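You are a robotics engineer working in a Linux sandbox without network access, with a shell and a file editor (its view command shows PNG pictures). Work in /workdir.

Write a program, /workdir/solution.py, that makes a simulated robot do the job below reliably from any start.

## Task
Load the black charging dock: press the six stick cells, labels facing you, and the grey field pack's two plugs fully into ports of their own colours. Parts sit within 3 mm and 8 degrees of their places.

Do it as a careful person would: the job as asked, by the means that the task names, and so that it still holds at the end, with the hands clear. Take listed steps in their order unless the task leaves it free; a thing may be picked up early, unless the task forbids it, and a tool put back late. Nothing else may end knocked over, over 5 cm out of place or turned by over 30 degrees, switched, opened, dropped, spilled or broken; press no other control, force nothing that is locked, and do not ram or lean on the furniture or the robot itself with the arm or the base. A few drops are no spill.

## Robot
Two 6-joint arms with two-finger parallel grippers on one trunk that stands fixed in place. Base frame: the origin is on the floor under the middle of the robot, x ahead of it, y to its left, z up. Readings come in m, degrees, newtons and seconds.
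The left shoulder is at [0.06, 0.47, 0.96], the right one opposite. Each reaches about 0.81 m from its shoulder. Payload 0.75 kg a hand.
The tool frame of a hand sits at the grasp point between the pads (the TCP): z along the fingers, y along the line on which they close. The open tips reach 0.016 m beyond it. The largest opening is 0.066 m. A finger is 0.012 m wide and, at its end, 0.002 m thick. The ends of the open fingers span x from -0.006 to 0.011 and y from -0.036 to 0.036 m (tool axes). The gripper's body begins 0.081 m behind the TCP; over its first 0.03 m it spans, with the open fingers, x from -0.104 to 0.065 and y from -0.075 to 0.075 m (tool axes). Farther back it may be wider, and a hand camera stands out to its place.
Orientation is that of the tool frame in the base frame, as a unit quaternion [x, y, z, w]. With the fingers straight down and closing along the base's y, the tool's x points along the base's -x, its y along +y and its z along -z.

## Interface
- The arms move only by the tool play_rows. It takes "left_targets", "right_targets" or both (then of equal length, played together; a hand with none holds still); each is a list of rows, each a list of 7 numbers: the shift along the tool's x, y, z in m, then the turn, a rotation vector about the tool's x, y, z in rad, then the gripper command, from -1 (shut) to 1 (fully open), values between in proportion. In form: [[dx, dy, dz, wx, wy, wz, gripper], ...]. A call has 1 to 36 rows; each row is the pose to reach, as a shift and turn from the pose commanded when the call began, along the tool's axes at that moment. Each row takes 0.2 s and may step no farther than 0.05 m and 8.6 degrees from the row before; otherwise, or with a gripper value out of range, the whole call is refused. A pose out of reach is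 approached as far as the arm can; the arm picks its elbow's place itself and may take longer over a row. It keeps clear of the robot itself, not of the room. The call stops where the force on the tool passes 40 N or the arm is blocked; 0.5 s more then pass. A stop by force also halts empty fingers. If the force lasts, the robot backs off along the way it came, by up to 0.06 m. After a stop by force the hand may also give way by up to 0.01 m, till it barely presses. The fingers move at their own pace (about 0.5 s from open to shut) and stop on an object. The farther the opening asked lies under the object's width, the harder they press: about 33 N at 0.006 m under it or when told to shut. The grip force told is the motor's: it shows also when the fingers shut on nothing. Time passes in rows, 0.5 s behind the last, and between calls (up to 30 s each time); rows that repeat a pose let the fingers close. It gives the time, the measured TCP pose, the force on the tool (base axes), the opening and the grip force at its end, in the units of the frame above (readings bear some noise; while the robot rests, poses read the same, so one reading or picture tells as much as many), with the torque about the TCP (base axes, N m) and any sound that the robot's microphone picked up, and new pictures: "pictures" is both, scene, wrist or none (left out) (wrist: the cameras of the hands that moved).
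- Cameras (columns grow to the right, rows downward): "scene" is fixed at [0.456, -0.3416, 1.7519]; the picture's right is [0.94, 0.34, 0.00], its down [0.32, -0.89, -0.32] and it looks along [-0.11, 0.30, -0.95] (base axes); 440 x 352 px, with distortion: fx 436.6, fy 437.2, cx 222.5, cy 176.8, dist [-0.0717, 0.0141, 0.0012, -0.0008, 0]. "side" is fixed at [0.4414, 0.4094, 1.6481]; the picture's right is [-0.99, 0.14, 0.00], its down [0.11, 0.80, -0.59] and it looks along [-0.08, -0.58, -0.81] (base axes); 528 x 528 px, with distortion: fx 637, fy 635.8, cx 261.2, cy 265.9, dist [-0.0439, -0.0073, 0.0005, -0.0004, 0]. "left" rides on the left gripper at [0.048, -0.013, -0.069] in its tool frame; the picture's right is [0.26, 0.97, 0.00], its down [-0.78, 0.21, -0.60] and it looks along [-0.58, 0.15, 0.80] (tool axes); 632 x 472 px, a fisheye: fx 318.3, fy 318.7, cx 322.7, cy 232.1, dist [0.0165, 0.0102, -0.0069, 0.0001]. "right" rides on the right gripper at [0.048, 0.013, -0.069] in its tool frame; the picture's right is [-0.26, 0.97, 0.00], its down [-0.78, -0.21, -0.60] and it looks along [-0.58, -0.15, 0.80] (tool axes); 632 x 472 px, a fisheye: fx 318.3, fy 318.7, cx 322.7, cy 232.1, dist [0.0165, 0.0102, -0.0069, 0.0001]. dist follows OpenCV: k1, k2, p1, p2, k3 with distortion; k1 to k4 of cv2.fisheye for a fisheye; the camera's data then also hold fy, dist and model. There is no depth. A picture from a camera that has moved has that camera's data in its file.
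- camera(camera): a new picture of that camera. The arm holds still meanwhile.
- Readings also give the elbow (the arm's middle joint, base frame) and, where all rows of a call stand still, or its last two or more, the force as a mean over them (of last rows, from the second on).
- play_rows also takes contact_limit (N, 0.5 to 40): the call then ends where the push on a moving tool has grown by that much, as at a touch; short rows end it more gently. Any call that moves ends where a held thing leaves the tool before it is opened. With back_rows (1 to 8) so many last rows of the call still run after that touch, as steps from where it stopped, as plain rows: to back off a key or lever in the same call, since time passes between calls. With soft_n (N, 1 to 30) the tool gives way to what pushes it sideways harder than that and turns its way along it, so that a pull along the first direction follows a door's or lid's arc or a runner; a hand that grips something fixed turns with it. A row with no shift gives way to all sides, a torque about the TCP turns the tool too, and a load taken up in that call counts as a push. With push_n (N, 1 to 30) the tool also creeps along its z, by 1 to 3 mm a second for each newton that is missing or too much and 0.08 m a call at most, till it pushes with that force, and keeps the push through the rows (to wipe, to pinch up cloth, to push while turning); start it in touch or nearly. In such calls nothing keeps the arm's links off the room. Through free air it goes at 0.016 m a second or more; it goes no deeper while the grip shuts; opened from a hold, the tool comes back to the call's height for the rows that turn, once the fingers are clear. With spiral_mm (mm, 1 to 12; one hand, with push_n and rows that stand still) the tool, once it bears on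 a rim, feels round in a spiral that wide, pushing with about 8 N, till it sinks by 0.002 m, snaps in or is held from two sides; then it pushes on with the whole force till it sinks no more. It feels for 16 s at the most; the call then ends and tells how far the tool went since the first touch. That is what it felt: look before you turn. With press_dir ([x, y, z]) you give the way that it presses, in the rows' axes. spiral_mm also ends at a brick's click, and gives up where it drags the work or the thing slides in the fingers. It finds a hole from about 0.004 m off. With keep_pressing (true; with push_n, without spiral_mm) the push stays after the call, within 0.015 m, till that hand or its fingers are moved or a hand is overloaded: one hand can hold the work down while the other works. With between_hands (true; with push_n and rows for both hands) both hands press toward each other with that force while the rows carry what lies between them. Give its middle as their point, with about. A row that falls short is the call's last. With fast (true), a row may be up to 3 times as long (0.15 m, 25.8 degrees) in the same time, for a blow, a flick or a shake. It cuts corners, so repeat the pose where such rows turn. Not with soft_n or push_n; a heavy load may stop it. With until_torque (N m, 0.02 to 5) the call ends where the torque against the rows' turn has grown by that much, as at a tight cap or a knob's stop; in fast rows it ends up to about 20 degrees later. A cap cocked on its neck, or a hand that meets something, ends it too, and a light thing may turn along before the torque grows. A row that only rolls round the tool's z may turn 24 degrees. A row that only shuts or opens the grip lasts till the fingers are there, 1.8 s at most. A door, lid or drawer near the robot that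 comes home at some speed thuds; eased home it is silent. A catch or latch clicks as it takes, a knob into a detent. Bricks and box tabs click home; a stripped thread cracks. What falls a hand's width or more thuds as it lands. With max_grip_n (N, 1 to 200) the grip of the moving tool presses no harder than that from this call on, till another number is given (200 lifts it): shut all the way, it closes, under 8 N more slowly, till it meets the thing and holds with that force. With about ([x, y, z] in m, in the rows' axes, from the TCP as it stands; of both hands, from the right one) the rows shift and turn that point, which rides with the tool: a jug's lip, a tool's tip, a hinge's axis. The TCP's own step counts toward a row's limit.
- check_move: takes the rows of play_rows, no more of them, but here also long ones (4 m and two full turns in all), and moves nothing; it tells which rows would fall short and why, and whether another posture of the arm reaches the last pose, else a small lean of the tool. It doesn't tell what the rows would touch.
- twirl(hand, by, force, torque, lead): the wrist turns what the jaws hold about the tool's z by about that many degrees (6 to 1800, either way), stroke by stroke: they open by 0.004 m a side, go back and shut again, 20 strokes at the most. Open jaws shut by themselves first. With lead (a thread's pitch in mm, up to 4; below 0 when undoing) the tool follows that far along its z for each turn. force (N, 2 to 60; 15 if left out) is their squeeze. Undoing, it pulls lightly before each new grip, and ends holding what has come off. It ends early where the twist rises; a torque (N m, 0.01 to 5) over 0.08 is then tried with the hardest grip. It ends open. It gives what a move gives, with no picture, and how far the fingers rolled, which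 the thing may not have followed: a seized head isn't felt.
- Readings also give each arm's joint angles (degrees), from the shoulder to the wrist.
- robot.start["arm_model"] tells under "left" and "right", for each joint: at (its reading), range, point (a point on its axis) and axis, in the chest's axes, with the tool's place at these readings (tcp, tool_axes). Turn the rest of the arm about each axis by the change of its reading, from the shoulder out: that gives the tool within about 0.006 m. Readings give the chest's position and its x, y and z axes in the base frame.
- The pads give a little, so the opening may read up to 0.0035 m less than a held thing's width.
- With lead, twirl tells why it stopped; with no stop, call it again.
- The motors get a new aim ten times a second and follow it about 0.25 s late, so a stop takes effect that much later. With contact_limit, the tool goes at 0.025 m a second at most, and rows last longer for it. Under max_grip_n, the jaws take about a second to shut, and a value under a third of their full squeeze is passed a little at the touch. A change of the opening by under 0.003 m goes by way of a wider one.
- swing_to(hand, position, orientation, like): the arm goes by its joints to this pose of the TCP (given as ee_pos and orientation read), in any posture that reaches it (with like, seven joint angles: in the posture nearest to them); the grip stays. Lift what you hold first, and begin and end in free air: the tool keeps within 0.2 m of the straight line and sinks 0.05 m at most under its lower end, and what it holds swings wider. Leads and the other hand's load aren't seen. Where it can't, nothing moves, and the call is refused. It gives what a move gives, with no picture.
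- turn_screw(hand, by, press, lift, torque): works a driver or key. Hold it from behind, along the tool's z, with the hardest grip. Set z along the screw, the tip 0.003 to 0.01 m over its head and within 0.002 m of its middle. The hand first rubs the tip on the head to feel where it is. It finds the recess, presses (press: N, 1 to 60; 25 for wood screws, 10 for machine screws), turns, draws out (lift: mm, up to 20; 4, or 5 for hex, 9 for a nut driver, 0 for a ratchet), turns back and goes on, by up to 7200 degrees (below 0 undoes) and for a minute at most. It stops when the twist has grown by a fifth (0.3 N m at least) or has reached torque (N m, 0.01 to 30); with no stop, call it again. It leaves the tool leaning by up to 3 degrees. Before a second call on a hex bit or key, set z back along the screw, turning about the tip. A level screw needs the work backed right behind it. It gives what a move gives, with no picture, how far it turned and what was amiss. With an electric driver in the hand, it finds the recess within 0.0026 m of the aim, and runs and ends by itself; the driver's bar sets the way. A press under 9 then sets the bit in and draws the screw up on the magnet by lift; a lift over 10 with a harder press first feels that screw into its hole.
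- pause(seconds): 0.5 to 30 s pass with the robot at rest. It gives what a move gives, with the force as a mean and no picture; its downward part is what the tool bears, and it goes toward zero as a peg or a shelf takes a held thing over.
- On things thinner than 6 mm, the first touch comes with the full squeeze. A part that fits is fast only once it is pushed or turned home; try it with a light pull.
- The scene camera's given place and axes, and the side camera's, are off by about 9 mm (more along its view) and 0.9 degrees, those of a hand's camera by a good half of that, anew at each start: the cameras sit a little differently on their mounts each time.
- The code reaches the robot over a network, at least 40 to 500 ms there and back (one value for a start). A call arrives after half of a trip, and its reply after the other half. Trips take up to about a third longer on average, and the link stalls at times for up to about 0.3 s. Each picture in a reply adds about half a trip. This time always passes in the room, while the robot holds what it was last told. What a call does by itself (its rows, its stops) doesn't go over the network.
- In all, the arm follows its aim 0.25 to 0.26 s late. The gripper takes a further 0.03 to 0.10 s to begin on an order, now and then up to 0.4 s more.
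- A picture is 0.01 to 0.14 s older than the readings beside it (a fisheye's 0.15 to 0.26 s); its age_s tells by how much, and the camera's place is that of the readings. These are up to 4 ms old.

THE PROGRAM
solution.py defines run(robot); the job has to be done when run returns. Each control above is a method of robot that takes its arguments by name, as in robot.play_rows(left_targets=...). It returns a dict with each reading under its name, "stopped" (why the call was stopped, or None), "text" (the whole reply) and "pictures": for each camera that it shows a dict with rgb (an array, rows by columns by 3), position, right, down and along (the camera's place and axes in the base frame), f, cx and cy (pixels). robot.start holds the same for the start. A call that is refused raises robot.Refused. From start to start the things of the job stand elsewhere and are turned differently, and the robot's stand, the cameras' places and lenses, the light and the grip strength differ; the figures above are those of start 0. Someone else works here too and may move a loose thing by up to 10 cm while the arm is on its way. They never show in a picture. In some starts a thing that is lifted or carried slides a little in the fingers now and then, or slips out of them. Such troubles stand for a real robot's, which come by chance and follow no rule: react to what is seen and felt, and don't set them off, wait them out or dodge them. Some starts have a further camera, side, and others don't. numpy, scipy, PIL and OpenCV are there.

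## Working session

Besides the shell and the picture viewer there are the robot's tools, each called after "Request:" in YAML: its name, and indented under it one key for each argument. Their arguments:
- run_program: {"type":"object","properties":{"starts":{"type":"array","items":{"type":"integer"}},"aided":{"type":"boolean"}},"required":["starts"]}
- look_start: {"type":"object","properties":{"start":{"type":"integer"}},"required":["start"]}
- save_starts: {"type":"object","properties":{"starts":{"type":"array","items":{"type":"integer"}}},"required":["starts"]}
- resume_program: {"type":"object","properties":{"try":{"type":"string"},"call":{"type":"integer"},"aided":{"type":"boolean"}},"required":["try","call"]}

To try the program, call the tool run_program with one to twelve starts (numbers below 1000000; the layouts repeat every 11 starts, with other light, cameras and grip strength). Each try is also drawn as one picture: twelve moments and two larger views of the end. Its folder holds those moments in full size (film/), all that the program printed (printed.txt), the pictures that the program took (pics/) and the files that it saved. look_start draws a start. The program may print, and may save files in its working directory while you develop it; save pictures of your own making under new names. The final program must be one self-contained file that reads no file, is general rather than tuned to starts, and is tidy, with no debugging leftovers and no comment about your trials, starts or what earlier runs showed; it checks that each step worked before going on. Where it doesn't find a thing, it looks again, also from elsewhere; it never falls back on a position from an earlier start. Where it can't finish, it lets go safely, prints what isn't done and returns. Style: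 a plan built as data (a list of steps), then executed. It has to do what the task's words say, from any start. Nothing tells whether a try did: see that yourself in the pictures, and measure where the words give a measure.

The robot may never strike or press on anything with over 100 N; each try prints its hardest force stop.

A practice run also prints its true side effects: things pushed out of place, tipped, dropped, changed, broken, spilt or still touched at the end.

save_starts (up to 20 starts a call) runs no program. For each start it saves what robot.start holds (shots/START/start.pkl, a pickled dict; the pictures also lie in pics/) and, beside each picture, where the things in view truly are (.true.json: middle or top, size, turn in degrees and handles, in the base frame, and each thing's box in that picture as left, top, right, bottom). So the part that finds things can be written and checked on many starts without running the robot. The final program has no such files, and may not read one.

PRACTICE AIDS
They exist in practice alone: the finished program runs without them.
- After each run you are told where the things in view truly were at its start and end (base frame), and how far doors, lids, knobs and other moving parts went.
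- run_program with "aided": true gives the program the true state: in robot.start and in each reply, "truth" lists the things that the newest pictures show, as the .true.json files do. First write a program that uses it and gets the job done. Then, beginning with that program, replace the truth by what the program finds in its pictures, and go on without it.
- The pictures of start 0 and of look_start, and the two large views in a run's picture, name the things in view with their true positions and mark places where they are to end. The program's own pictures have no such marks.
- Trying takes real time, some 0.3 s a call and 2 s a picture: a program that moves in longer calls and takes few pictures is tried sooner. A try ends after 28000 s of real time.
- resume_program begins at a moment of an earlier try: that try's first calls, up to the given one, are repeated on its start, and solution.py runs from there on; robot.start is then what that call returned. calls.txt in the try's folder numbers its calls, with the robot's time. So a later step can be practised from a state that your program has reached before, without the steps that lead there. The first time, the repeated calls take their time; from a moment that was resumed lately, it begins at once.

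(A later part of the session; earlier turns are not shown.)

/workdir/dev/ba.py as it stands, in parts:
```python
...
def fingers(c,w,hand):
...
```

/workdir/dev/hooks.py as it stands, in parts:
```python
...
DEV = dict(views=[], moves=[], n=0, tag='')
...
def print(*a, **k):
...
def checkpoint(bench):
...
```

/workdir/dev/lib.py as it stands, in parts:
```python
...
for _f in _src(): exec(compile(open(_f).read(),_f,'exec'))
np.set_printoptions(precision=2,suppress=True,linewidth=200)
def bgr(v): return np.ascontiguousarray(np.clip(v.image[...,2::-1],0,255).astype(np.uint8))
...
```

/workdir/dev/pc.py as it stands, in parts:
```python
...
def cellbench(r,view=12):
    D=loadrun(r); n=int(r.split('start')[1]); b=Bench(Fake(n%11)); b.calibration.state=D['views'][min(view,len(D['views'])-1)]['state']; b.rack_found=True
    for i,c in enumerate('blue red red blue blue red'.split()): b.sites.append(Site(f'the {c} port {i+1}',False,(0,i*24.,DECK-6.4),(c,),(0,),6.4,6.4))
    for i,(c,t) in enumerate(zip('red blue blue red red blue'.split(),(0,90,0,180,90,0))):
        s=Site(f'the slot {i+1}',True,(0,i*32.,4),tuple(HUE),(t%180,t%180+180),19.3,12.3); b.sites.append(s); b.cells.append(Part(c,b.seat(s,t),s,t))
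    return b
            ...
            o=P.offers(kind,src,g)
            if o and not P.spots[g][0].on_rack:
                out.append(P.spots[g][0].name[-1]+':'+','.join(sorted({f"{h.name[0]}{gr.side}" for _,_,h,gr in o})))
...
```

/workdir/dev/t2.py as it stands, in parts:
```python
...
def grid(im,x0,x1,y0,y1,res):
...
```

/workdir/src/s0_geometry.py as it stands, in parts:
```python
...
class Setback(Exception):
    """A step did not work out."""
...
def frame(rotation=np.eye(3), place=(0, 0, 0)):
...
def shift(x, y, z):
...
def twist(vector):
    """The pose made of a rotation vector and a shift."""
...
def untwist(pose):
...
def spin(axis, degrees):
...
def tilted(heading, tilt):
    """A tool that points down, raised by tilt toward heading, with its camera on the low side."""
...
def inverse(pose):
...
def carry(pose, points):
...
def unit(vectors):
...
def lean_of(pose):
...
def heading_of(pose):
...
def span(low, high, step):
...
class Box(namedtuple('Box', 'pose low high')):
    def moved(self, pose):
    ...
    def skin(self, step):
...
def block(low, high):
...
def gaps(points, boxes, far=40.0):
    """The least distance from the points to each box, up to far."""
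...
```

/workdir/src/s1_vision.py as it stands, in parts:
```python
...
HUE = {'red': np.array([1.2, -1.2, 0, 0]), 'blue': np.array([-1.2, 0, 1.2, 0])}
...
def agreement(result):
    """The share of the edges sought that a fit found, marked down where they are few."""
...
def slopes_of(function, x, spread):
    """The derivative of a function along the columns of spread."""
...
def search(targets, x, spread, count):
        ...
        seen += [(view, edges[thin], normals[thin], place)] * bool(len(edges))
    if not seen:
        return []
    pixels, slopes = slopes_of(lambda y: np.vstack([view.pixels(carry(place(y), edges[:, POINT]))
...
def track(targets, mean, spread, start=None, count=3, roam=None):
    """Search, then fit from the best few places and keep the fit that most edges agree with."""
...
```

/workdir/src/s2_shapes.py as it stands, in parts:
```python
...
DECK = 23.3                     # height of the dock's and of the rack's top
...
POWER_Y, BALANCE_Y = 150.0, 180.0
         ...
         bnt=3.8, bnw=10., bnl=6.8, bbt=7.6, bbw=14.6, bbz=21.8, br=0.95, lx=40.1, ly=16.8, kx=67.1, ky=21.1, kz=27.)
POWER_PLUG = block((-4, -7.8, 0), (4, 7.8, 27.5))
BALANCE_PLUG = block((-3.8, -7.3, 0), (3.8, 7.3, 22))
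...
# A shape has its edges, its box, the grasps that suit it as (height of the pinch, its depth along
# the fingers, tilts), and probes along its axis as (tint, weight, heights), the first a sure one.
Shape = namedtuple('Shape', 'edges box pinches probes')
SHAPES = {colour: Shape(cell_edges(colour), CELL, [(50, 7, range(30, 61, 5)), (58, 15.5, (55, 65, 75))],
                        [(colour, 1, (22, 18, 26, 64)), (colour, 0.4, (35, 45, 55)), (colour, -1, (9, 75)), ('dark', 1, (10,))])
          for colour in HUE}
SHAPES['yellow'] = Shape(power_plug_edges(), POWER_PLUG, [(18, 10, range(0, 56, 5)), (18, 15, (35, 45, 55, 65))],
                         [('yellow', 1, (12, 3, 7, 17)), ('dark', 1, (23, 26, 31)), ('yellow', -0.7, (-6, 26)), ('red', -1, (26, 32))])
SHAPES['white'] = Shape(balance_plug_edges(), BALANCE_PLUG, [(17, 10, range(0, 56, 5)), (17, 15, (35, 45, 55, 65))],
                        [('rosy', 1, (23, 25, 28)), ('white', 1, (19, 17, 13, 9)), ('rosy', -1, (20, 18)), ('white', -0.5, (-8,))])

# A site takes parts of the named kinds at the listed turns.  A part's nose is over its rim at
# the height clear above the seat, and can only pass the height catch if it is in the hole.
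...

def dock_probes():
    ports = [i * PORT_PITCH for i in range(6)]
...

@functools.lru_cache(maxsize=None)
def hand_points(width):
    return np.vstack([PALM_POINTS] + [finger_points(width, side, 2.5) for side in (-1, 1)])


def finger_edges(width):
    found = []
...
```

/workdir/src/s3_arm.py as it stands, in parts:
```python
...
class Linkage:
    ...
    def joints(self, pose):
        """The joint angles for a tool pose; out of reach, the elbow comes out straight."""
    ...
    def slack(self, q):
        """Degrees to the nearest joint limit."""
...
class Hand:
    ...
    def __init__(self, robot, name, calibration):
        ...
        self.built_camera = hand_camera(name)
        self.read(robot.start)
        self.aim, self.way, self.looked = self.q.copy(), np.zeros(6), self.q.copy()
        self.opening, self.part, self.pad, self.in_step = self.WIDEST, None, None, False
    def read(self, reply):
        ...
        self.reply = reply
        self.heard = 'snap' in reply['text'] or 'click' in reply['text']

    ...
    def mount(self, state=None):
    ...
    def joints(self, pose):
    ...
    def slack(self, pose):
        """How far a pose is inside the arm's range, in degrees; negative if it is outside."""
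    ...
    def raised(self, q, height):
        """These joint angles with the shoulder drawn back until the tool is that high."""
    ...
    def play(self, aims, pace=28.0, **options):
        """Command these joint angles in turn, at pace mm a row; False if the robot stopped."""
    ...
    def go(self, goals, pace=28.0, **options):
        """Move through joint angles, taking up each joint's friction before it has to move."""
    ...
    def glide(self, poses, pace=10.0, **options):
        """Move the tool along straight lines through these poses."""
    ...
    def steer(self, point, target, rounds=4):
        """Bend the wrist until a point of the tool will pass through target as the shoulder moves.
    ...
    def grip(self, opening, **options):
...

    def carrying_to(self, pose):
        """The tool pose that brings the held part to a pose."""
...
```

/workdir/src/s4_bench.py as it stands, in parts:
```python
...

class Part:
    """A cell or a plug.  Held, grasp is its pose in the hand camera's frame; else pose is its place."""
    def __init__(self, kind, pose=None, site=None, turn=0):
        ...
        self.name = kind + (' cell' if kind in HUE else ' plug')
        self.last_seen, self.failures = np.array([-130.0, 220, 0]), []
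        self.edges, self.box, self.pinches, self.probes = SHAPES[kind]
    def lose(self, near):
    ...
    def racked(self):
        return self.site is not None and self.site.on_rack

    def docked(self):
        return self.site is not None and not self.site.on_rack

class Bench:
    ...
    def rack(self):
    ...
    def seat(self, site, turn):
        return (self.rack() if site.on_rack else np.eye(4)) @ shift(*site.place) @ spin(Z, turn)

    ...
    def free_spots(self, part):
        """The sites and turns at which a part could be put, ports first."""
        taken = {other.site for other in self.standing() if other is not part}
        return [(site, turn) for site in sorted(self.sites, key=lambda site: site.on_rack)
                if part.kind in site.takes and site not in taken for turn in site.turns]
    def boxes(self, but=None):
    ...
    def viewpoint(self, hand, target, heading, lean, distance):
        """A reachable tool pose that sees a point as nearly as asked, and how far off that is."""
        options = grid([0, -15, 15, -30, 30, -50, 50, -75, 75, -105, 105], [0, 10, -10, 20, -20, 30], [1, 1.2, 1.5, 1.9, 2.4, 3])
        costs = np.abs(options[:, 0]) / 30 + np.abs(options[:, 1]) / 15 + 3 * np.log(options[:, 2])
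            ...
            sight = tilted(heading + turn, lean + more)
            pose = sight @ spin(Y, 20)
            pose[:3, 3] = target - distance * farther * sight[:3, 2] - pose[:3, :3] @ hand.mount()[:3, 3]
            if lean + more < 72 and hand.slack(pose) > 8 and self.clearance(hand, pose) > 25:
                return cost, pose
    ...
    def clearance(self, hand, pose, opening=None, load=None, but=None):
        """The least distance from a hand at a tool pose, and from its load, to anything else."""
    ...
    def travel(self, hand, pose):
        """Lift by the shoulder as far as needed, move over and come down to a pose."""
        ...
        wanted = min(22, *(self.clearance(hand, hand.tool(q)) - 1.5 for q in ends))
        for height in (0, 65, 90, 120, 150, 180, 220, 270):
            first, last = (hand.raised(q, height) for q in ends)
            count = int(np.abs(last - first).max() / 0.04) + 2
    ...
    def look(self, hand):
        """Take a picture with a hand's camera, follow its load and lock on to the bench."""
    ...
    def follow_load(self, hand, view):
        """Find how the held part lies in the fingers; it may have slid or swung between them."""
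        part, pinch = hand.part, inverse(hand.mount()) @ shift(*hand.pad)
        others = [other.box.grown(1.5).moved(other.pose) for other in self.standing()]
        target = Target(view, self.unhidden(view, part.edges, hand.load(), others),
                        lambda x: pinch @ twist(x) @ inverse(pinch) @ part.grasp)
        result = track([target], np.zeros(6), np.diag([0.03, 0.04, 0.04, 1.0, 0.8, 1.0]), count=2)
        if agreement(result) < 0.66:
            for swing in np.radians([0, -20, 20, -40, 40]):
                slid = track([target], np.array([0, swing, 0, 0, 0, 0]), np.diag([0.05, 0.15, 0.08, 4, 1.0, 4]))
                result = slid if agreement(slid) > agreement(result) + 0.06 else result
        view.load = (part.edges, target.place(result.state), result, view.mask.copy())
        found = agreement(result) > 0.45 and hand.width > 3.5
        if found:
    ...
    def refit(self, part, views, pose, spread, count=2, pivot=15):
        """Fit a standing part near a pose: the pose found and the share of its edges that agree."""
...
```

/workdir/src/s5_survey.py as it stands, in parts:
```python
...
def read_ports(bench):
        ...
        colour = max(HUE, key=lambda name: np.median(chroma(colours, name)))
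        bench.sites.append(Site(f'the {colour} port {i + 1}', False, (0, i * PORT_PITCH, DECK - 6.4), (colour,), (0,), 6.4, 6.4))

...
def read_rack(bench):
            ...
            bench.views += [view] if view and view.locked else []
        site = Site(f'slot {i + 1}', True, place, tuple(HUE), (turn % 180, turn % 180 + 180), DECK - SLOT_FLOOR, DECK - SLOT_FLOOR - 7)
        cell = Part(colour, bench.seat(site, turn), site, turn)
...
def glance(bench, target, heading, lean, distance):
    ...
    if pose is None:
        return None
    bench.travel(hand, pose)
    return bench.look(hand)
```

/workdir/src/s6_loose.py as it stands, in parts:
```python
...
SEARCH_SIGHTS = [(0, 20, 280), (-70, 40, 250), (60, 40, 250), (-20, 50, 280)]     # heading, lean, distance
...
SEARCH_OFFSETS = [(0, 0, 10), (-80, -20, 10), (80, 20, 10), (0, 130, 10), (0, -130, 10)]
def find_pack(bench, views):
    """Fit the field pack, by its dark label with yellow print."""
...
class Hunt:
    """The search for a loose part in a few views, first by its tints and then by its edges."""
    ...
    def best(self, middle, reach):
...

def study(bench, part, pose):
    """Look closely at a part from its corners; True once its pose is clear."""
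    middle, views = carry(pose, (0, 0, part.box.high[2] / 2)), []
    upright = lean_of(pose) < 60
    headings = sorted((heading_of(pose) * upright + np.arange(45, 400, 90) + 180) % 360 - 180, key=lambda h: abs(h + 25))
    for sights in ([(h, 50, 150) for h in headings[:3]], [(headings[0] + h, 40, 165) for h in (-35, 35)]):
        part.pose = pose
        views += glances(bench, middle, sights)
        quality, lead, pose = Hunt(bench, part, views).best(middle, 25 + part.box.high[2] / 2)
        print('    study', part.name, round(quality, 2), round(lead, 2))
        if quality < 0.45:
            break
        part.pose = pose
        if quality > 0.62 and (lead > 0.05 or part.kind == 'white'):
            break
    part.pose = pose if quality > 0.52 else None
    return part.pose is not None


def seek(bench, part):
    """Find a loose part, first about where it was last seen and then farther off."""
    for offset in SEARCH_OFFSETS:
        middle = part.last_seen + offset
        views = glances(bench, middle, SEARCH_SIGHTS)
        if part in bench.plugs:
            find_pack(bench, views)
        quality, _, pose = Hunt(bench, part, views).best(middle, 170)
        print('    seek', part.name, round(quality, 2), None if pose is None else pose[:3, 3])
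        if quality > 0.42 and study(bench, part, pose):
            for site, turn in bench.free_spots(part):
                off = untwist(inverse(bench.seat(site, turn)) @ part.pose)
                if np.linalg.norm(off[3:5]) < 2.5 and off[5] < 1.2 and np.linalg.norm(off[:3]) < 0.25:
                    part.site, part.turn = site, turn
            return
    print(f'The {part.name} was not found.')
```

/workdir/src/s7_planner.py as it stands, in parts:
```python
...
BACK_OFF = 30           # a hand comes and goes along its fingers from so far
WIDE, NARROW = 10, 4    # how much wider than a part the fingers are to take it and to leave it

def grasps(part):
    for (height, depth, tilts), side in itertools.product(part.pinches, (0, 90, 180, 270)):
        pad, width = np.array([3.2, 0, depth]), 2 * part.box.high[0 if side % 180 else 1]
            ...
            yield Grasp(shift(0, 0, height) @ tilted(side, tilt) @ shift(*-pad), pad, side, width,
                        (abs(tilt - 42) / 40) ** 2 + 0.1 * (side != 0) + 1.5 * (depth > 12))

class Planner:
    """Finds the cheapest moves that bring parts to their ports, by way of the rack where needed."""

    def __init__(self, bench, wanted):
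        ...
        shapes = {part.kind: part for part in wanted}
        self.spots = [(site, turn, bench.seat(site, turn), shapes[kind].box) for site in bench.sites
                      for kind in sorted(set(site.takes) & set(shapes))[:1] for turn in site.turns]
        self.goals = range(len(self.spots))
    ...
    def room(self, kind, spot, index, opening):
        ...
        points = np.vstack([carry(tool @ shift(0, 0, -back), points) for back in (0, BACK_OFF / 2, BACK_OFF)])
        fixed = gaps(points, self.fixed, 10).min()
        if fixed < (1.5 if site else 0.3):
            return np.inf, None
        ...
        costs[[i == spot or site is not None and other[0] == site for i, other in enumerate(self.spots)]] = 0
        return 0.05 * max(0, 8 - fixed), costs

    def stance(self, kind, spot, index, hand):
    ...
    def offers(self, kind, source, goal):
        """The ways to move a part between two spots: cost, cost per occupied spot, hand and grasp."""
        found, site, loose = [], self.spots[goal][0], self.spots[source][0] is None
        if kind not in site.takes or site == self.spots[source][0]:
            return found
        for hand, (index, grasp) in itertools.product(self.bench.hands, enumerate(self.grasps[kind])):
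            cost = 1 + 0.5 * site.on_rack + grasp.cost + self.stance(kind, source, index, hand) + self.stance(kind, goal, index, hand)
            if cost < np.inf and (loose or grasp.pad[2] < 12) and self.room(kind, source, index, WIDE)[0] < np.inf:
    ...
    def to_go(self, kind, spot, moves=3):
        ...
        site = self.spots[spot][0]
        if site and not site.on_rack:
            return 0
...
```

```bash
cd /workdir && cp -r src src_v1 && python3 - <<'E'
import re
def edit(f, pairs):
    s=open('src/'+f).read()
    for a,b in pairs:
        assert s.count(a)==1,(f,a,s.count(a))
        s=s.replace(a,b)
    open('src/'+f,'w').write(s)
edit('s1_vision.py',[("    if not seen:\n        return []","    if sum(len(edges) for _, edges, _, _ in seen) < 12:\n        return []")])
s=open('src/s2_shapes.py').read()
a=s.index("# A site takes parts"); b=s.index("def dock_probes")
s=s[:a]+'''# A site on the dock, the rack or the table takes parts of the named kinds at the listed turns.
# A part's nose is over its rim at the height clear above the seat, and can only pass the height
# catch if it is in the hole.  On the table a part lies flat, with its nose toward heading.
Site = namedtuple('Site', 'name on place takes turns clear catch heading', defaults=(0, 0, None))
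PLUG_SITES = [Site('the yellow port', 'dock', (0, POWER_Y - 0.2, DECK + 1.1), ('yellow',), (0,), 7.0, 7.0),
              Site('the white port', 'dock', (0, BALANCE_Y, DECK - 6.4), ('white',), (0, 180), 6.4, 6.4),
              Site('the wide spare slot', 'rack', (0, 196, DECK - 7.0), ('yellow',), (0, 180), 7.0, 7.0),
              Site('the narrow spare slot', 'rack', (0, 230, DECK - 6.4), ('white',), (0, 180), 6.4, 6.4)]
TABLE_SITES = [Site('the table', 'table', (x, y, 6.5), kinds, (0, 180), heading=heading) for x in (-185, -76)
               for kinds, y, heading in ((tuple(HUE), 110, 90), (tuple(HUE), 40, -90), (('yellow',), 190, -90),
                                         (('yellow',), 215, 30), (('white',), 190, -90), (('white',), 215, 30))]


'''+s[b:]
s=s.replace("[(50, 7, range(30, 61, 5)), (58, 15.5, (55, 65, 75))],","[(50, 7, range(30, 61, 5), 0), (60, 10, (35, 40, 45, 50), 0.7), (58, 15.5, LYING, 1.5)],")
s=s.replace("[(18, 10, range(0, 56, 5)), (18, 15, (35, 45, 55, 65))]","[(18, 10, range(0, 56, 5), 0), (18, 15, (35, 45) + LYING, 1.5)]")
s=s.replace("[(17, 10, range(0, 56, 5)), (17, 15, (35, 45, 55, 65))]","[(17, 10, range(0, 56, 5), 0), (17, 15, (35, 45) + LYING, 1.5)]")
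s=s.replace("the fingers, tilts), and probes","the fingers, tilts, cost), and probes").replace("Shape = namedtuple('Shape', 'edges box pinches probes')\n","Shape = namedtuple('Shape', 'edges box pinches probes')\nLYING = (55, 62, 70, 90, 110)\n")
s=s.replace("POWER_PLUG = block((-4, -7.8, 0), (4, 7.8, 27.5))","POWER_PLUG = block((-4, -7.8, 0), (4, 7.8, 28))")
open('src/s2_shapes.py','w').write(s)
edit('s3_arm.py',[("        self.read(robot.start)\n","        self.heard = False\n        self.read(robot.start)\n"),
 ("self.heard = 'snap' in","self.heard |= 'snap' in"),
 ('''    def carrying_to(self''','''    def squared(self, grasp):
        """A grasp with the part's faces flat on the pads and midway between them."""
        held = self.mount() @ grasp
        pinch = carry(inverse(held), self.pad) * Z
        normal = max(*held[:3, :2].T, *-held[:3, :2].T, key=lambda axis: axis[1])
        turn = twist(np.r_[np.cross(normal, Y), 0, 0, 0])[:3, :3] @ held[:3, :3]
        return inverse(self.mount()) @ frame(turn, carry(held, pinch) * (1, 0, 1) - turn @ pinch)

    def carrying_to(self''')])
edit('s4_bench.py',[
("self.last_seen, self.failures = np.array([-130.0, 220, 0]), []","self.last_seen, self.failures, self.leads = np.array([-130.0, 220, 0]), [], None"),
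("self.site is not None and self.site.on_rack","self.site is not None and self.site.on == 'rack'"),
("self.site is not None and not self.site.on_rack","self.site is not None and self.site.on == 'dock'"),
("        return (self.rack() if site.on_rack else np.eye(4)) @ shift(*site.place) @ spin(Z, turn)",
 "        lie = np.eye(4) if site.heading is None else spin(Z, site.heading) @ spin(Y, -90)\n        return (self.rack() if site.on == 'rack' else np.eye(4)) @ shift(*site.place) @ lie @ spin(Z, turn)"),
("key=lambda site: site.on_rack)","key=lambda site: site.on)"),
("pose = sight @ spin(Y, 20)","pose = sight @ spin(Y, 12)"),
("[1, 1.2, 1.5, 1.9, 2.4, 3])","[1, 1.1, 1.25, 1.5, 1.9, 2.4, 3])"),
("if lean + more < 72 and hand.slack(pose) > 8","if lean + more < 72 and pose[2, 3] > OVER_LEADS - 8 and hand.slack(pose) > 8"),
("class Part:","OVER_LEADS = 105        # a tool this high passes over the plugs' leads\n\n\nclass Part:"),
("""        for height in (0, 65, 90, 120, 150, 180, 220, 270):
""","""        far = np.linalg.norm((pose - hand.tool())[:2, 3]) > 25
        for height in (far * (65 if hand.part else OVER_LEADS), 90 if hand.part else 120, 135, 160, 190, 225, 270):
"""),
("""        part, pinch = hand.part, inverse(hand.mount()) @ shift(*hand.pad)
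""","""        part, pinch = hand.part, inverse(hand.mount()) @ shift(*hand.pad)
        grasp = hand.squared(part.grasp)
"""),
("""inverse(pinch) @ part.grasp)
        result = track([target], np.zeros(6), np.diag([0.03, 0.04, 0.04, 1.0, 0.8, 1.0]), count=2)
        if agreement(result) < 0.66:
            for swing in np.radians([0, -20, 20, -40, 40]):
                slid = track([target], np.array([0, swing, 0, 0, 0, 0]), np.diag([0.05, 0.15, 0.08, 4, 1.0, 4]))
                result = slid if agreement(slid) > agreement(result) + 0.06 else result
""","""inverse(pinch) @ grasp)
        result = track([target], np.zeros(6), np.diag([0.015, 0.035, 0.015, 0.9, 0.4, 0.9]), count=2)
        if agreement(result) < 0.62:
            slid = max((track([target], np.array([0, swing, 0, 0, 0, 0]), np.diag([0.03, 0.15, 0.03, 4, 0.6, 4]))
                        for swing in np.radians([0, -20, 20, -40, 40])), key=lambda found: found.hits[0])
            result = slid if slid.hits[0] > 1.25 * result.hits[0] + 3 and agreement(slid) > 0.55 else result
"""),
("found = agreement(result) > 0.45 and","found = agreement(result) > 0.4 and"),
])
edit('s5_survey.py',[
("port {i + 1}', False,","port {i + 1}', 'dock',"),("Site(f'slot {i + 1}', True,","Site(f'slot {i + 1}', 'rack',"),
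("""        return None
    bench.travel(hand, pose)
""","""        return None
    if hand.opening < hand.WIDEST:
        hand.go([hand.raised(hand.q, 130)])
        hand.opening = hand.WIDEST
    bench.travel(hand, pose)
""")])
s=open('src/s6_loose.py').read()
a=s.index("def study(bench")
s=s[:a]+'''def study(bench, part, pose):
    """Look closely at a part from its corners and from above; True once its pose is clear."""
    middle, views = carry(pose, (0, 0, part.box.high[2] / 2)), []
    upright = lean_of(pose) < 60
    headings = sorted((heading_of(pose) * upright + np.arange(45, 400, 90) + 180) % 360 - 180, key=lambda h: abs(h + 25))
    part.site = None
    for sights in ([(h, 45, 160) for h in sorted(headings[:3])] + [(0, 12, 190)], [(headings[0] + h, 40, 165) for h in (-35, 35)]):
        part.pose = pose
        views += glances(bench, middle, sights)
        quality, margin, pose = Hunt(bench, part, views).best(middle, 25 + part.box.high[2] / 2)
        print('    study', part.name, round(quality, 2), round(margin, 2), None if pose is None else (pose[:3, 3], round(lean_of(pose)), round(heading_of(pose))))
        if quality < 0.45 or quality > 0.62 and (margin > 0.05 or part.kind == 'white'):
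            break
    if quality < 0.52:
        part.lose(part.pose)
        return False
    part.pose = pose
    for site, turn in bench.free_spots(part):
        off = untwist(inverse(bench.seat(site, turn)) @ pose)
        if np.linalg.norm(off[3:5]) < 2.5 and off[5] < sitting_height(site) and np.linalg.norm(off[:3]) < 0.25:
            part.site, part.turn = site, turn
    if part in bench.plugs:
        part.leads = {plug: trace_lead(bench, plug, views) for plug in bench.plugs if plug.pose is not None}
        DEV.setdefault('leads', []).append((len(DEV['views']), part.kind, pose, list(part.leads.values())))
    return True


def sitting_height(site):
    """How far over its seat a part may be and still count as sitting in a site."""
    return site.catch - 2.5 if site.on == 'rack' else 1.3


def seek(bench, part):
    """Find a loose part, first about where it was last seen and then farther off."""
    for middle in part.last_seen + SEARCH_OFFSETS:
        views = glances(bench, middle, SEARCH_SIGHTS)
        if part in bench.plugs:
            find_pack(bench, views)
        quality, _, pose = Hunt(bench, part, views).best(middle, 170)
        print('    seek', part.name, round(quality, 2), None if pose is None else pose[:3, 3])
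        if quality > 0.42 and study(bench, part, pose):
            return
        part.last_seen = middle - SEARCH_OFFSETS[-1]
    print(f'The {part.name} was not found.')
'''
s=s.replace("    for middle in part.last_seen + SEARCH_OFFSETS:\n","    last_seen = part.last_seen\n    for middle in last_seen + SEARCH_OFFSETS:\n").replace("        part.last_seen = middle - SEARCH_OFFSETS[-1]\n    print(","    part.last_seen = last_seen\n    print(")
open('src/s6_loose.py','w').write(s)
edit('s7_planner.py',[
("for (height, depth, tilts), side in","for (height, depth, tilts, cost), side in"),
("(abs(tilt - 42) / 40) ** 2 + 0.1 * (side != 0) + 1.5 * (depth > 12))","cost + ((tilt - 42) / 40) ** 2 + 0.15 * (side != 0))"),
("""        self.spots = [(site, turn, bench.seat(site, turn), shapes[kind].box) for site in bench.sites
""","""        sites = bench.sites + TABLE_SITES * any(part.site is None for part in wanted)
        self.spots = [(site, turn, bench.seat(site, turn), shapes[kind].box) for site in sites
"""),
("""        fixed = gaps(points, self.fixed, 10).min()
""","""        if site and site.on == 'table':
            points = np.vstack([points, carry(pose, body.skin(5))])
        fixed = gaps(points, self.fixed, 10).min()
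"""),
("""        return 0.05 * max(0, 8 - fixed), costs
""","""        return 0.05 * max(0, 8 - fixed) + self.snagging(spot, tool, grasp.width + opening), costs

    def snagging(self, spot, tool, width):
        \"\"\"The cost of meeting leads on the way to a plug, which its own lead would push away.\"\"\"
        part = self.parts[spot - len(self.goals)]
        if spot in self.goals or not part.leads:
            return 0
        way = [tool @ shift(0, 0, -back) for back in span(0, BACK_OFF, 10)]
        way += [shift(0, 0, up) @ way[-1] for up in span(12, 72, 12)]
        cost = 0
        for plug, lead in part.leads.items():
            near, _ = hand_tree(round(width)).query(np.vstack([carry(inverse(pose), lead) for pose in way]), distance_upper_bound=6)
            cost += (4.5 if plug is part else 1.5) * (1 - np.exp(-np.clip(1 - near / 6, 0, 1).sum() / 4))
        return cost
"""),
("""        found, site, loose = [], self.spots[goal][0], self.spots[source][0] is None
        if kind not in site.takes or site == self.spots[source][0]:
""","""        found, site, origin = [], self.spots[goal][0], self.spots[source][0]
        loose = origin is None or origin.on == 'table'
        if kind not in site.takes or site == origin or origin and site.on == 'table':
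"""),
("cost = 1 + 0.5 * site.on_rack + grasp.cost","cost = EFFORT[site.on] + grasp.cost"),
("WIDE, NARROW = 10, 4 ","EFFORT = {'dock': 1, 'rack': 1.8, 'table': 4}\nWIDE, NARROW = 10, 4 "),
("moves=3","moves=4"),
("if site and not site.on_rack:","if site and site.on == 'dock':"),
("by way of the rack where needed","by way of the rack or the table where needed"),
])
edit('s2_shapes.py',[("def finger_edges(","@functools.lru_cache(maxsize=None)\ndef hand_tree(width):\n    return cKDTree(hand_points(width))\n\n\ndef finger_edges(")])
E
cat > src/s8_steps.py <<'E'


# ---------------------------------------------------------------- taking and inserting

SHOULDER = np.radians([0, 1, 0, 0, 0, 0])


def confirm(bench, part, hand):
    """See whether a part is still about where it was, and refine its pose."""
    view = bench.look(hand)
    spreads = [(0.02, 0.02, 0.04, 0.6, 0.6, 1.0)] if part.site and part.kind in HUE else [(0.06, 0.06, 0.08, 1.5, 1.5, 0.7)]
    for spread, least in zip(spreads + [(0.1, 0.1, 0.15, 4, 4, 2)], (0.42, 0.62)):
        pose, share = bench.refit(part, [view], part.pose, spread)
        print('    confirm', round(share, 2), untwist(inverse(part.pose) @ pose))
        if share > least:
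            part.pose = pose
            return True
    return False


def check_load(bench, hand):
    """See that the hand still holds its part; True if it has not slid since the last look."""
    before = hand.part.grasp
    if not bench.look(hand).holds:
        raise Setback(f'the {hand.part.name} is not seen in the hand')
    return np.linalg.norm((hand.part.grasp - before)[:3, 3]) < 2.5


def take(bench, part, hand, grasp):
    """Grasp a part and lift it clear."""
    def give_up(reason):
        hand.grip(grasp.width + WIDE)
        hand.glide([hand.tool() @ shift(0, 0, -BACK_OFF / 2), shift(0, 0, 40) @ hand.tool() @ shift(0, 0, -BACK_OFF)])
        part.lose(part.pose)
        raise Setback(reason)

    hand.opening = grasp.width + WIDE
    bench.travel(hand, part.pose @ grasp.tool @ shift(0, 0, -BACK_OFF))
    for back in (12, 0):
        if (back or part in bench.plugs or not part.site) and not confirm(bench, part, hand):
            give_up(f'the {part.name} is not where it was')
        tool = part.pose @ grasp.tool
        if hand.slack(tool) < 4 or bench.clearance(hand, tool, hand.opening, but=part) < -2:
            give_up(f'the {part.name} has moved out of reach')
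        hand.glide([shift(0, 0, 2) @ tool @ shift(0, 0, -back)])
    hand.play([hand.aim + SHOULDER * np.degrees(hand.steer(grasp.pad, carry(tool, grasp.pad), 2))] * 2)
    print('    grasp error', untwist(inverse(tool) @ hand.tool())[3:])
    if np.linalg.norm((hand.tool() - tool)[:3, 3]) > 4.5:
        give_up(f'the hand did not get to the {part.name}')
    hand.grip(0)
    print('    width', hand.width)
    if not grasp.width - 3 < hand.width < grasp.width + 1:
        give_up(f'the fingers missed the {part.name}')
    rise = 15 + (part.site.clear if part.site else 15)
    hand.part, hand.pad, part.site = part, grasp.pad, None
    part.grasp = inverse(hand.tool() @ hand.mount()) @ part.pose
    hand.glide([shift(0, 0, rise) @ hand.tool()])
    check_load(bench, hand)


def can_insert(bench, hand, seat):
    """Whether the hand has reach and room at a seat, holding its part as it does."""
    tool = hand.carrying_to(seat)
    return all(hand.slack(pose) > 4 and bench.clearance(hand, pose, hand.width + 2) > -1.5
               for pose in (tool, shift(0, 0, 30) @ tool))


def hover(bench, hand, site, turn):
    """Hold the part's nose just over a site's hole, starting anew whenever it slides in the fingers."""
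    for _ in range(5):
        seat = bench.seat(site, turn)
        if not can_insert(bench, hand, seat):
            break
        over = hand.carrying_to(seat @ shift(0, 0, site.clear + 20))
        if np.linalg.norm((over - hand.tool())[:3, 3]) > 30 or np.abs(hand.joints(over) - hand.q).max() > 0.15 or not hand.in_step:
            bench.travel(hand, over)
            if not check_load(bench, hand):
                continue
        mouth = hand.joints(hand.carrying_to(seat @ shift(0, 0, site.catch)))
        floor = hand.tool(mouth)[2, 3] - site.catch + site.clear
        hand.go([hand.raised(hand.q, floor + 14)] + [hand.raised(mouth, floor + 14)] * 2 + [hand.raised(mouth, floor + 3.5)], 5.0)
        if check_load(bench, hand):
            return bench.seat(site, turn)
    raise Setback(f'the {hand.part.name} lies badly in the hand')


def feel_for_hole(hand, site, seat, start):
    """Set the nose lightly on the rim, start mm ahead of the hole, and wag it forward until it is in."""
    nose, mouth = carry(hand.mount() @ hand.part.grasp, (0, 0, 0)), carry(seat, (0, 0, site.catch))
    sideways = unit(hand.tool()[:3, 1] * (1, 1, 0))
    axes = np.array([np.cross(sideways, Z), sideways, Z])
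    way = np.degrees(hand.steer(nose, mouth + start * axes[0]))
    hand.play([hand.aim + SHOULDER * (way + 0.55)] * 3, 1.5)
    _, slopes = slopes_of(lambda q: axes @ carry(hand.tool(q), nose), hand.q, 0.01 * np.eye(6)[:, [1, 3, 4]])
    steps = 0.01 * np.eye(6)[:, [1, 3, 4]] @ np.linalg.inv(slopes)
    rest, forward, wags, rim, push, goal = hand.aim, 0, {1: 1.6, -1: -1.6}, -np.inf, 0.5, None
    for side in (1, -1) * 12:
        x, y, z = axes @ (carry(hand.tool(), nose) - mouth)
        print('    feel', np.array([x, y, z]), np.degrees(hand.q - hand.aim), round(forward, 1), round(wags[-side], 1))
        rim = max(rim, z)
        if hand.heard or z < min(max(rim, 0.5), 1.0) - 2:
            return True
        if x > 3 or abs(y) > 4 or z > 4 or push > 1.9 or not hand.in_step:
            break
        if z < max(rim, 0) - 0.55:
            push += 0.3
        elif goal is None:
            goal = x
        else:
            goal += 0.3
            forward = np.clip(forward + 0.5 * (goal - x), -1.5, 7)
            wags[-side] = np.clip(wags[-side] - 0.7 * (1.2 * side + y), -4, 4)
        aim = rest + steps @ (forward, wags[side], 0)
        aim[1] = hand.q[1] + np.radians(push)
        hand.play([aim] * 2)
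    return False


def press(hand, site, seat):
    """Push the held part down until it snaps in, or sits in the rack; its height over the seat."""
    lowest, hardest = (0.8, 1.4) if site.on == 'rack' else (-1.5, 3.6)
    give = np.radians(0.6)
    for _ in range(30):
        place = carry(inverse(seat), hand.load()[:3, 3])
        print('    press', place, np.degrees(hand.q - hand.aim))
        if hand.heard or place[2] < lowest or np.degrees(hand.aim - hand.q)[1] > hardest or not hand.in_step:
            break
        upright = hand.joints(hand.carrying_to(seat @ shift(*place)))
        aim = np.clip(hand.aim + 0.4 * (upright - hand.q), hand.q - hand.SAG - give, hand.q - hand.SAG + give)
        aim[1] = hand.aim[1] + np.radians(0.3)
        hand.play([aim])
    return place[2]


def let_go(hand, pose):
    """Ease the push, stand the held part upright, open the fingers and draw back."""
    part = hand.part
    hand.play([hand.q - hand.SAG + 0.8 * SHOULDER] * 2)
    pinch = carry(inverse(hand.mount() @ part.grasp), hand.pad)
    hand.steer(hand.pad, carry(pose, pinch), 2)
    hand.grip(hand.width + NARROW + 0.5)
    hand.part, part.grasp, part.pose = None, None, pose
    hand.glide([hand.tool() @ shift(0, 0, -BACK_OFF)])


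def check_seat(bench, part, site, turn, views, height):
    """See that a part sits in a site; it was left at about this height over the seat."""
    seat = bench.seat(site, turn)
    fits = [bench.refit(part, views, seat @ shift(0, 0, z), (0.04, 0.04, 0.04, 0.4, 0.4, 1.2), pivot=4)
            for z in span(0, max(height, 3), 3)]
    part.pose, share = max(fits, key=lambda found: found[1])
    print('    seated', part.name, site.name, round(share, 2), untwist(inverse(seat) @ part.pose)[3:], round(lean_of(part.pose), 1))
    if share < 0.4 or (part.pose - seat)[2, 3] > sitting_height(site):
        part.lose(seat)
        raise Setback(f'the {part.name} does not sit in {site.name}')
    part.site, part.turn = site, turn


def insert(bench, hand, site, turn):
    """Carry the held part to a site, press it home, let go and see that it sits there."""
    part = hand.part
    for start in (-0.6, -2.2, -1.2, -3.0, 0.5):
        seat, hand.heard = hover(bench, hand, site, turn), False
        if feel_for_hole(hand, site, seat, start):
            height = press(hand, site, seat)
            if hand.heard or height < sitting_height(site):
                let_go(hand, seat @ shift(0, 0, max(height, 0) * (site.on == 'rack')))
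                return check_seat(bench, part, site, turn, [bench.look(hand)], height)
        hand.glide([shift(0, 0, 8) @ hand.carrying_to(seat @ shift(0, 0, site.clear))])
    raise Setback(f'the {part.name} found no way into {site.name}')


def let_fall(hand):
    hand.grip(hand.width + NARROW + 2)
    hand.part.lose(hand.load())
    hand.part = None
    hand.glide([hand.tool() @ shift(0, 0, -15)])
    hand.go([hand.raised(hand.q, 130)])


def lay_down(bench, hand, pose):
    """Bring the tool down to a pose just over the table and let go there."""
    bench.travel(hand, shift(0, 0, 30) @ pose)
    hand.glide([pose])
    let_fall(hand)


def resting_place(bench, hand):
    """A tool pose that holds its part just over a free piece of the table."""
    body = hand.part.box.moved(hand.mount() @ hand.part.grasp).skin(10)
    near = hand.load()[:2, 3] if hand.part in bench.plugs else (-185, 80)
    places = sorted(grid((-185, -90, -70), range(-60, 331, 30)), key=lambda place: np.linalg.norm(place - near))
    for place, tilt, heading in itertools.product(places, (10, 30), (0, -45, 45, -90, 90)):
        pose = tilted(heading, tilt)
        points = carry(pose, np.vstack([body, hand_points(round(hand.width))]))
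        pose[:3, 3] = *place - carry(pose, body).mean(0)[:2], 3 - points[:, 2].min()
        if hand.slack(pose) > 10 and gaps(points + pose[:3, 3], bench.boxes() + bench.UNSEEN).min() > 15:
            return pose
    return hand.tool()


def free_hand(bench, hand):
    """After a setback, bring a held part to any site that it can still reach, or else put it down."""
    if hand.part and hand.width > 3.5:
        spots = [spot for spot in bench.free_spots(hand.part) if can_insert(bench, hand, bench.seat(*spot))]
        for spot in spots[:1] + spots[1:][-1:]:
            try:
                if hand.part and hand.width > 3.5:
                    insert(bench, hand, *spot)
            except Setback as setback:
                print(f'Setback: {setback}.')
    if hand.part and hand.width > 3.5:
        lay_down(bench, hand, resting_place(bench, hand))
    elif hand.part:
        let_fall(hand)


def make_move(bench, move):
    """Carry out a move; True if the parts now stand as the plan expects."""
    DEV['tag'] = move.site.name; checkpoint(bench, move); print('== ', move.part.name, move.site.name, 'call', DEV['n'])
    try:
        take(bench, move.part, move.hand, move.grasp)
        if move.site.on == 'table':
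            lay_down(bench, move.hand, move.hand.carrying_to(bench.seat(move.site, move.turn)))
        else:
            insert(bench, move.hand, move.site, move.turn)
    except Setback as setback:
        print(f'Setback: {setback}.')
        move.part.failures.append((move.hand, move.grasp.side))
        free_hand(bench, move.hand)
        return False
    return move.site.on != 'table' and move.part in bench.cells


def load(bench, parts):
    """Dock these parts, looking and planning anew after each setback and each move of a lead."""
    for _ in range(18):
        for part in parts:
            if part in bench.plugs and part.pose is not None and not part.docked():
                study(bench, part, part.pose)
            if part.pose is None:
                seek(bench, part)
        wanted = [part for part in parts if part.pose is not None and not part.docked()]
        moves = Planner(bench, wanted).solve() if wanted else []
        for move in moves:
            t = move.grasp.tool
            print('MOVE', move.part.name, move.hand.name, 'side', move.grasp.side, 'tilt', round(180 - lean_of(t)), move.grasp.pad[2], move.site.name, move.turn)
        if not moves:
            return
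        for move in moves:
            if not make_move(bench, move):
                break
E
sed -i "s/Site(f'the {c} port {i+1}',False/Site(f'the {c} port {i+1}','dock'/; s/Site(f'the slot {i+1}',True/Site(f'the slot {i+1}','rack'/; s/\.on_rack/.on!='dock'/; s/not P.spots\[g\]\[0\].on!='dock'/P.spots[g][0].on=='dock'/" dev/pc.py dev/pt.py
sed -i 's/^np.set_printoptions/DEV=dict(views=[]);np.set_printoptions/' dev/lib.py
python3 dev/pc.py 010_start0 007_start3 010_start2 007_start1| grep -v "^  slot"
```

```text
010_start0 [-0.56  0.47 -0.41  2.71  1.23 -0.72]Traceback (most recent call last):
  File "/workdir/dev/pc.py", line 16, in <module>
    o=P.offers(kind,src,g)
  File "/workdir/src/s7_planner.py", line 84, in offers
    (take, near_source), (leave, near_goal) = self.room(kind, source, index, WIDE), self.room(kind, goal, index, NARROW)
                                                                                    ~~~~~~~~~^^^^^^^^^^^^^^^^^^^^^^^^^^^
  File "/workdir/src/s7_planner.py", line 54, in room
    return 0.05 * max(0, 8 - fixed) + self.snagging(spot, tool, grasp.width + opening), costs
                                      ~~~~~~~~~~~~~^^^^^^^^^^^^^^^^^^^^^^^^^^^^^^^^^^^
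  File "/workdir/src/s7_planner.py", line 58, in snagging
    part = self.parts[spot - len(self.goals)]
           ~~~~~~~~~~^^^^^^^^^^^^^^^^^^^^^^^^
IndexError: list index out of range
```

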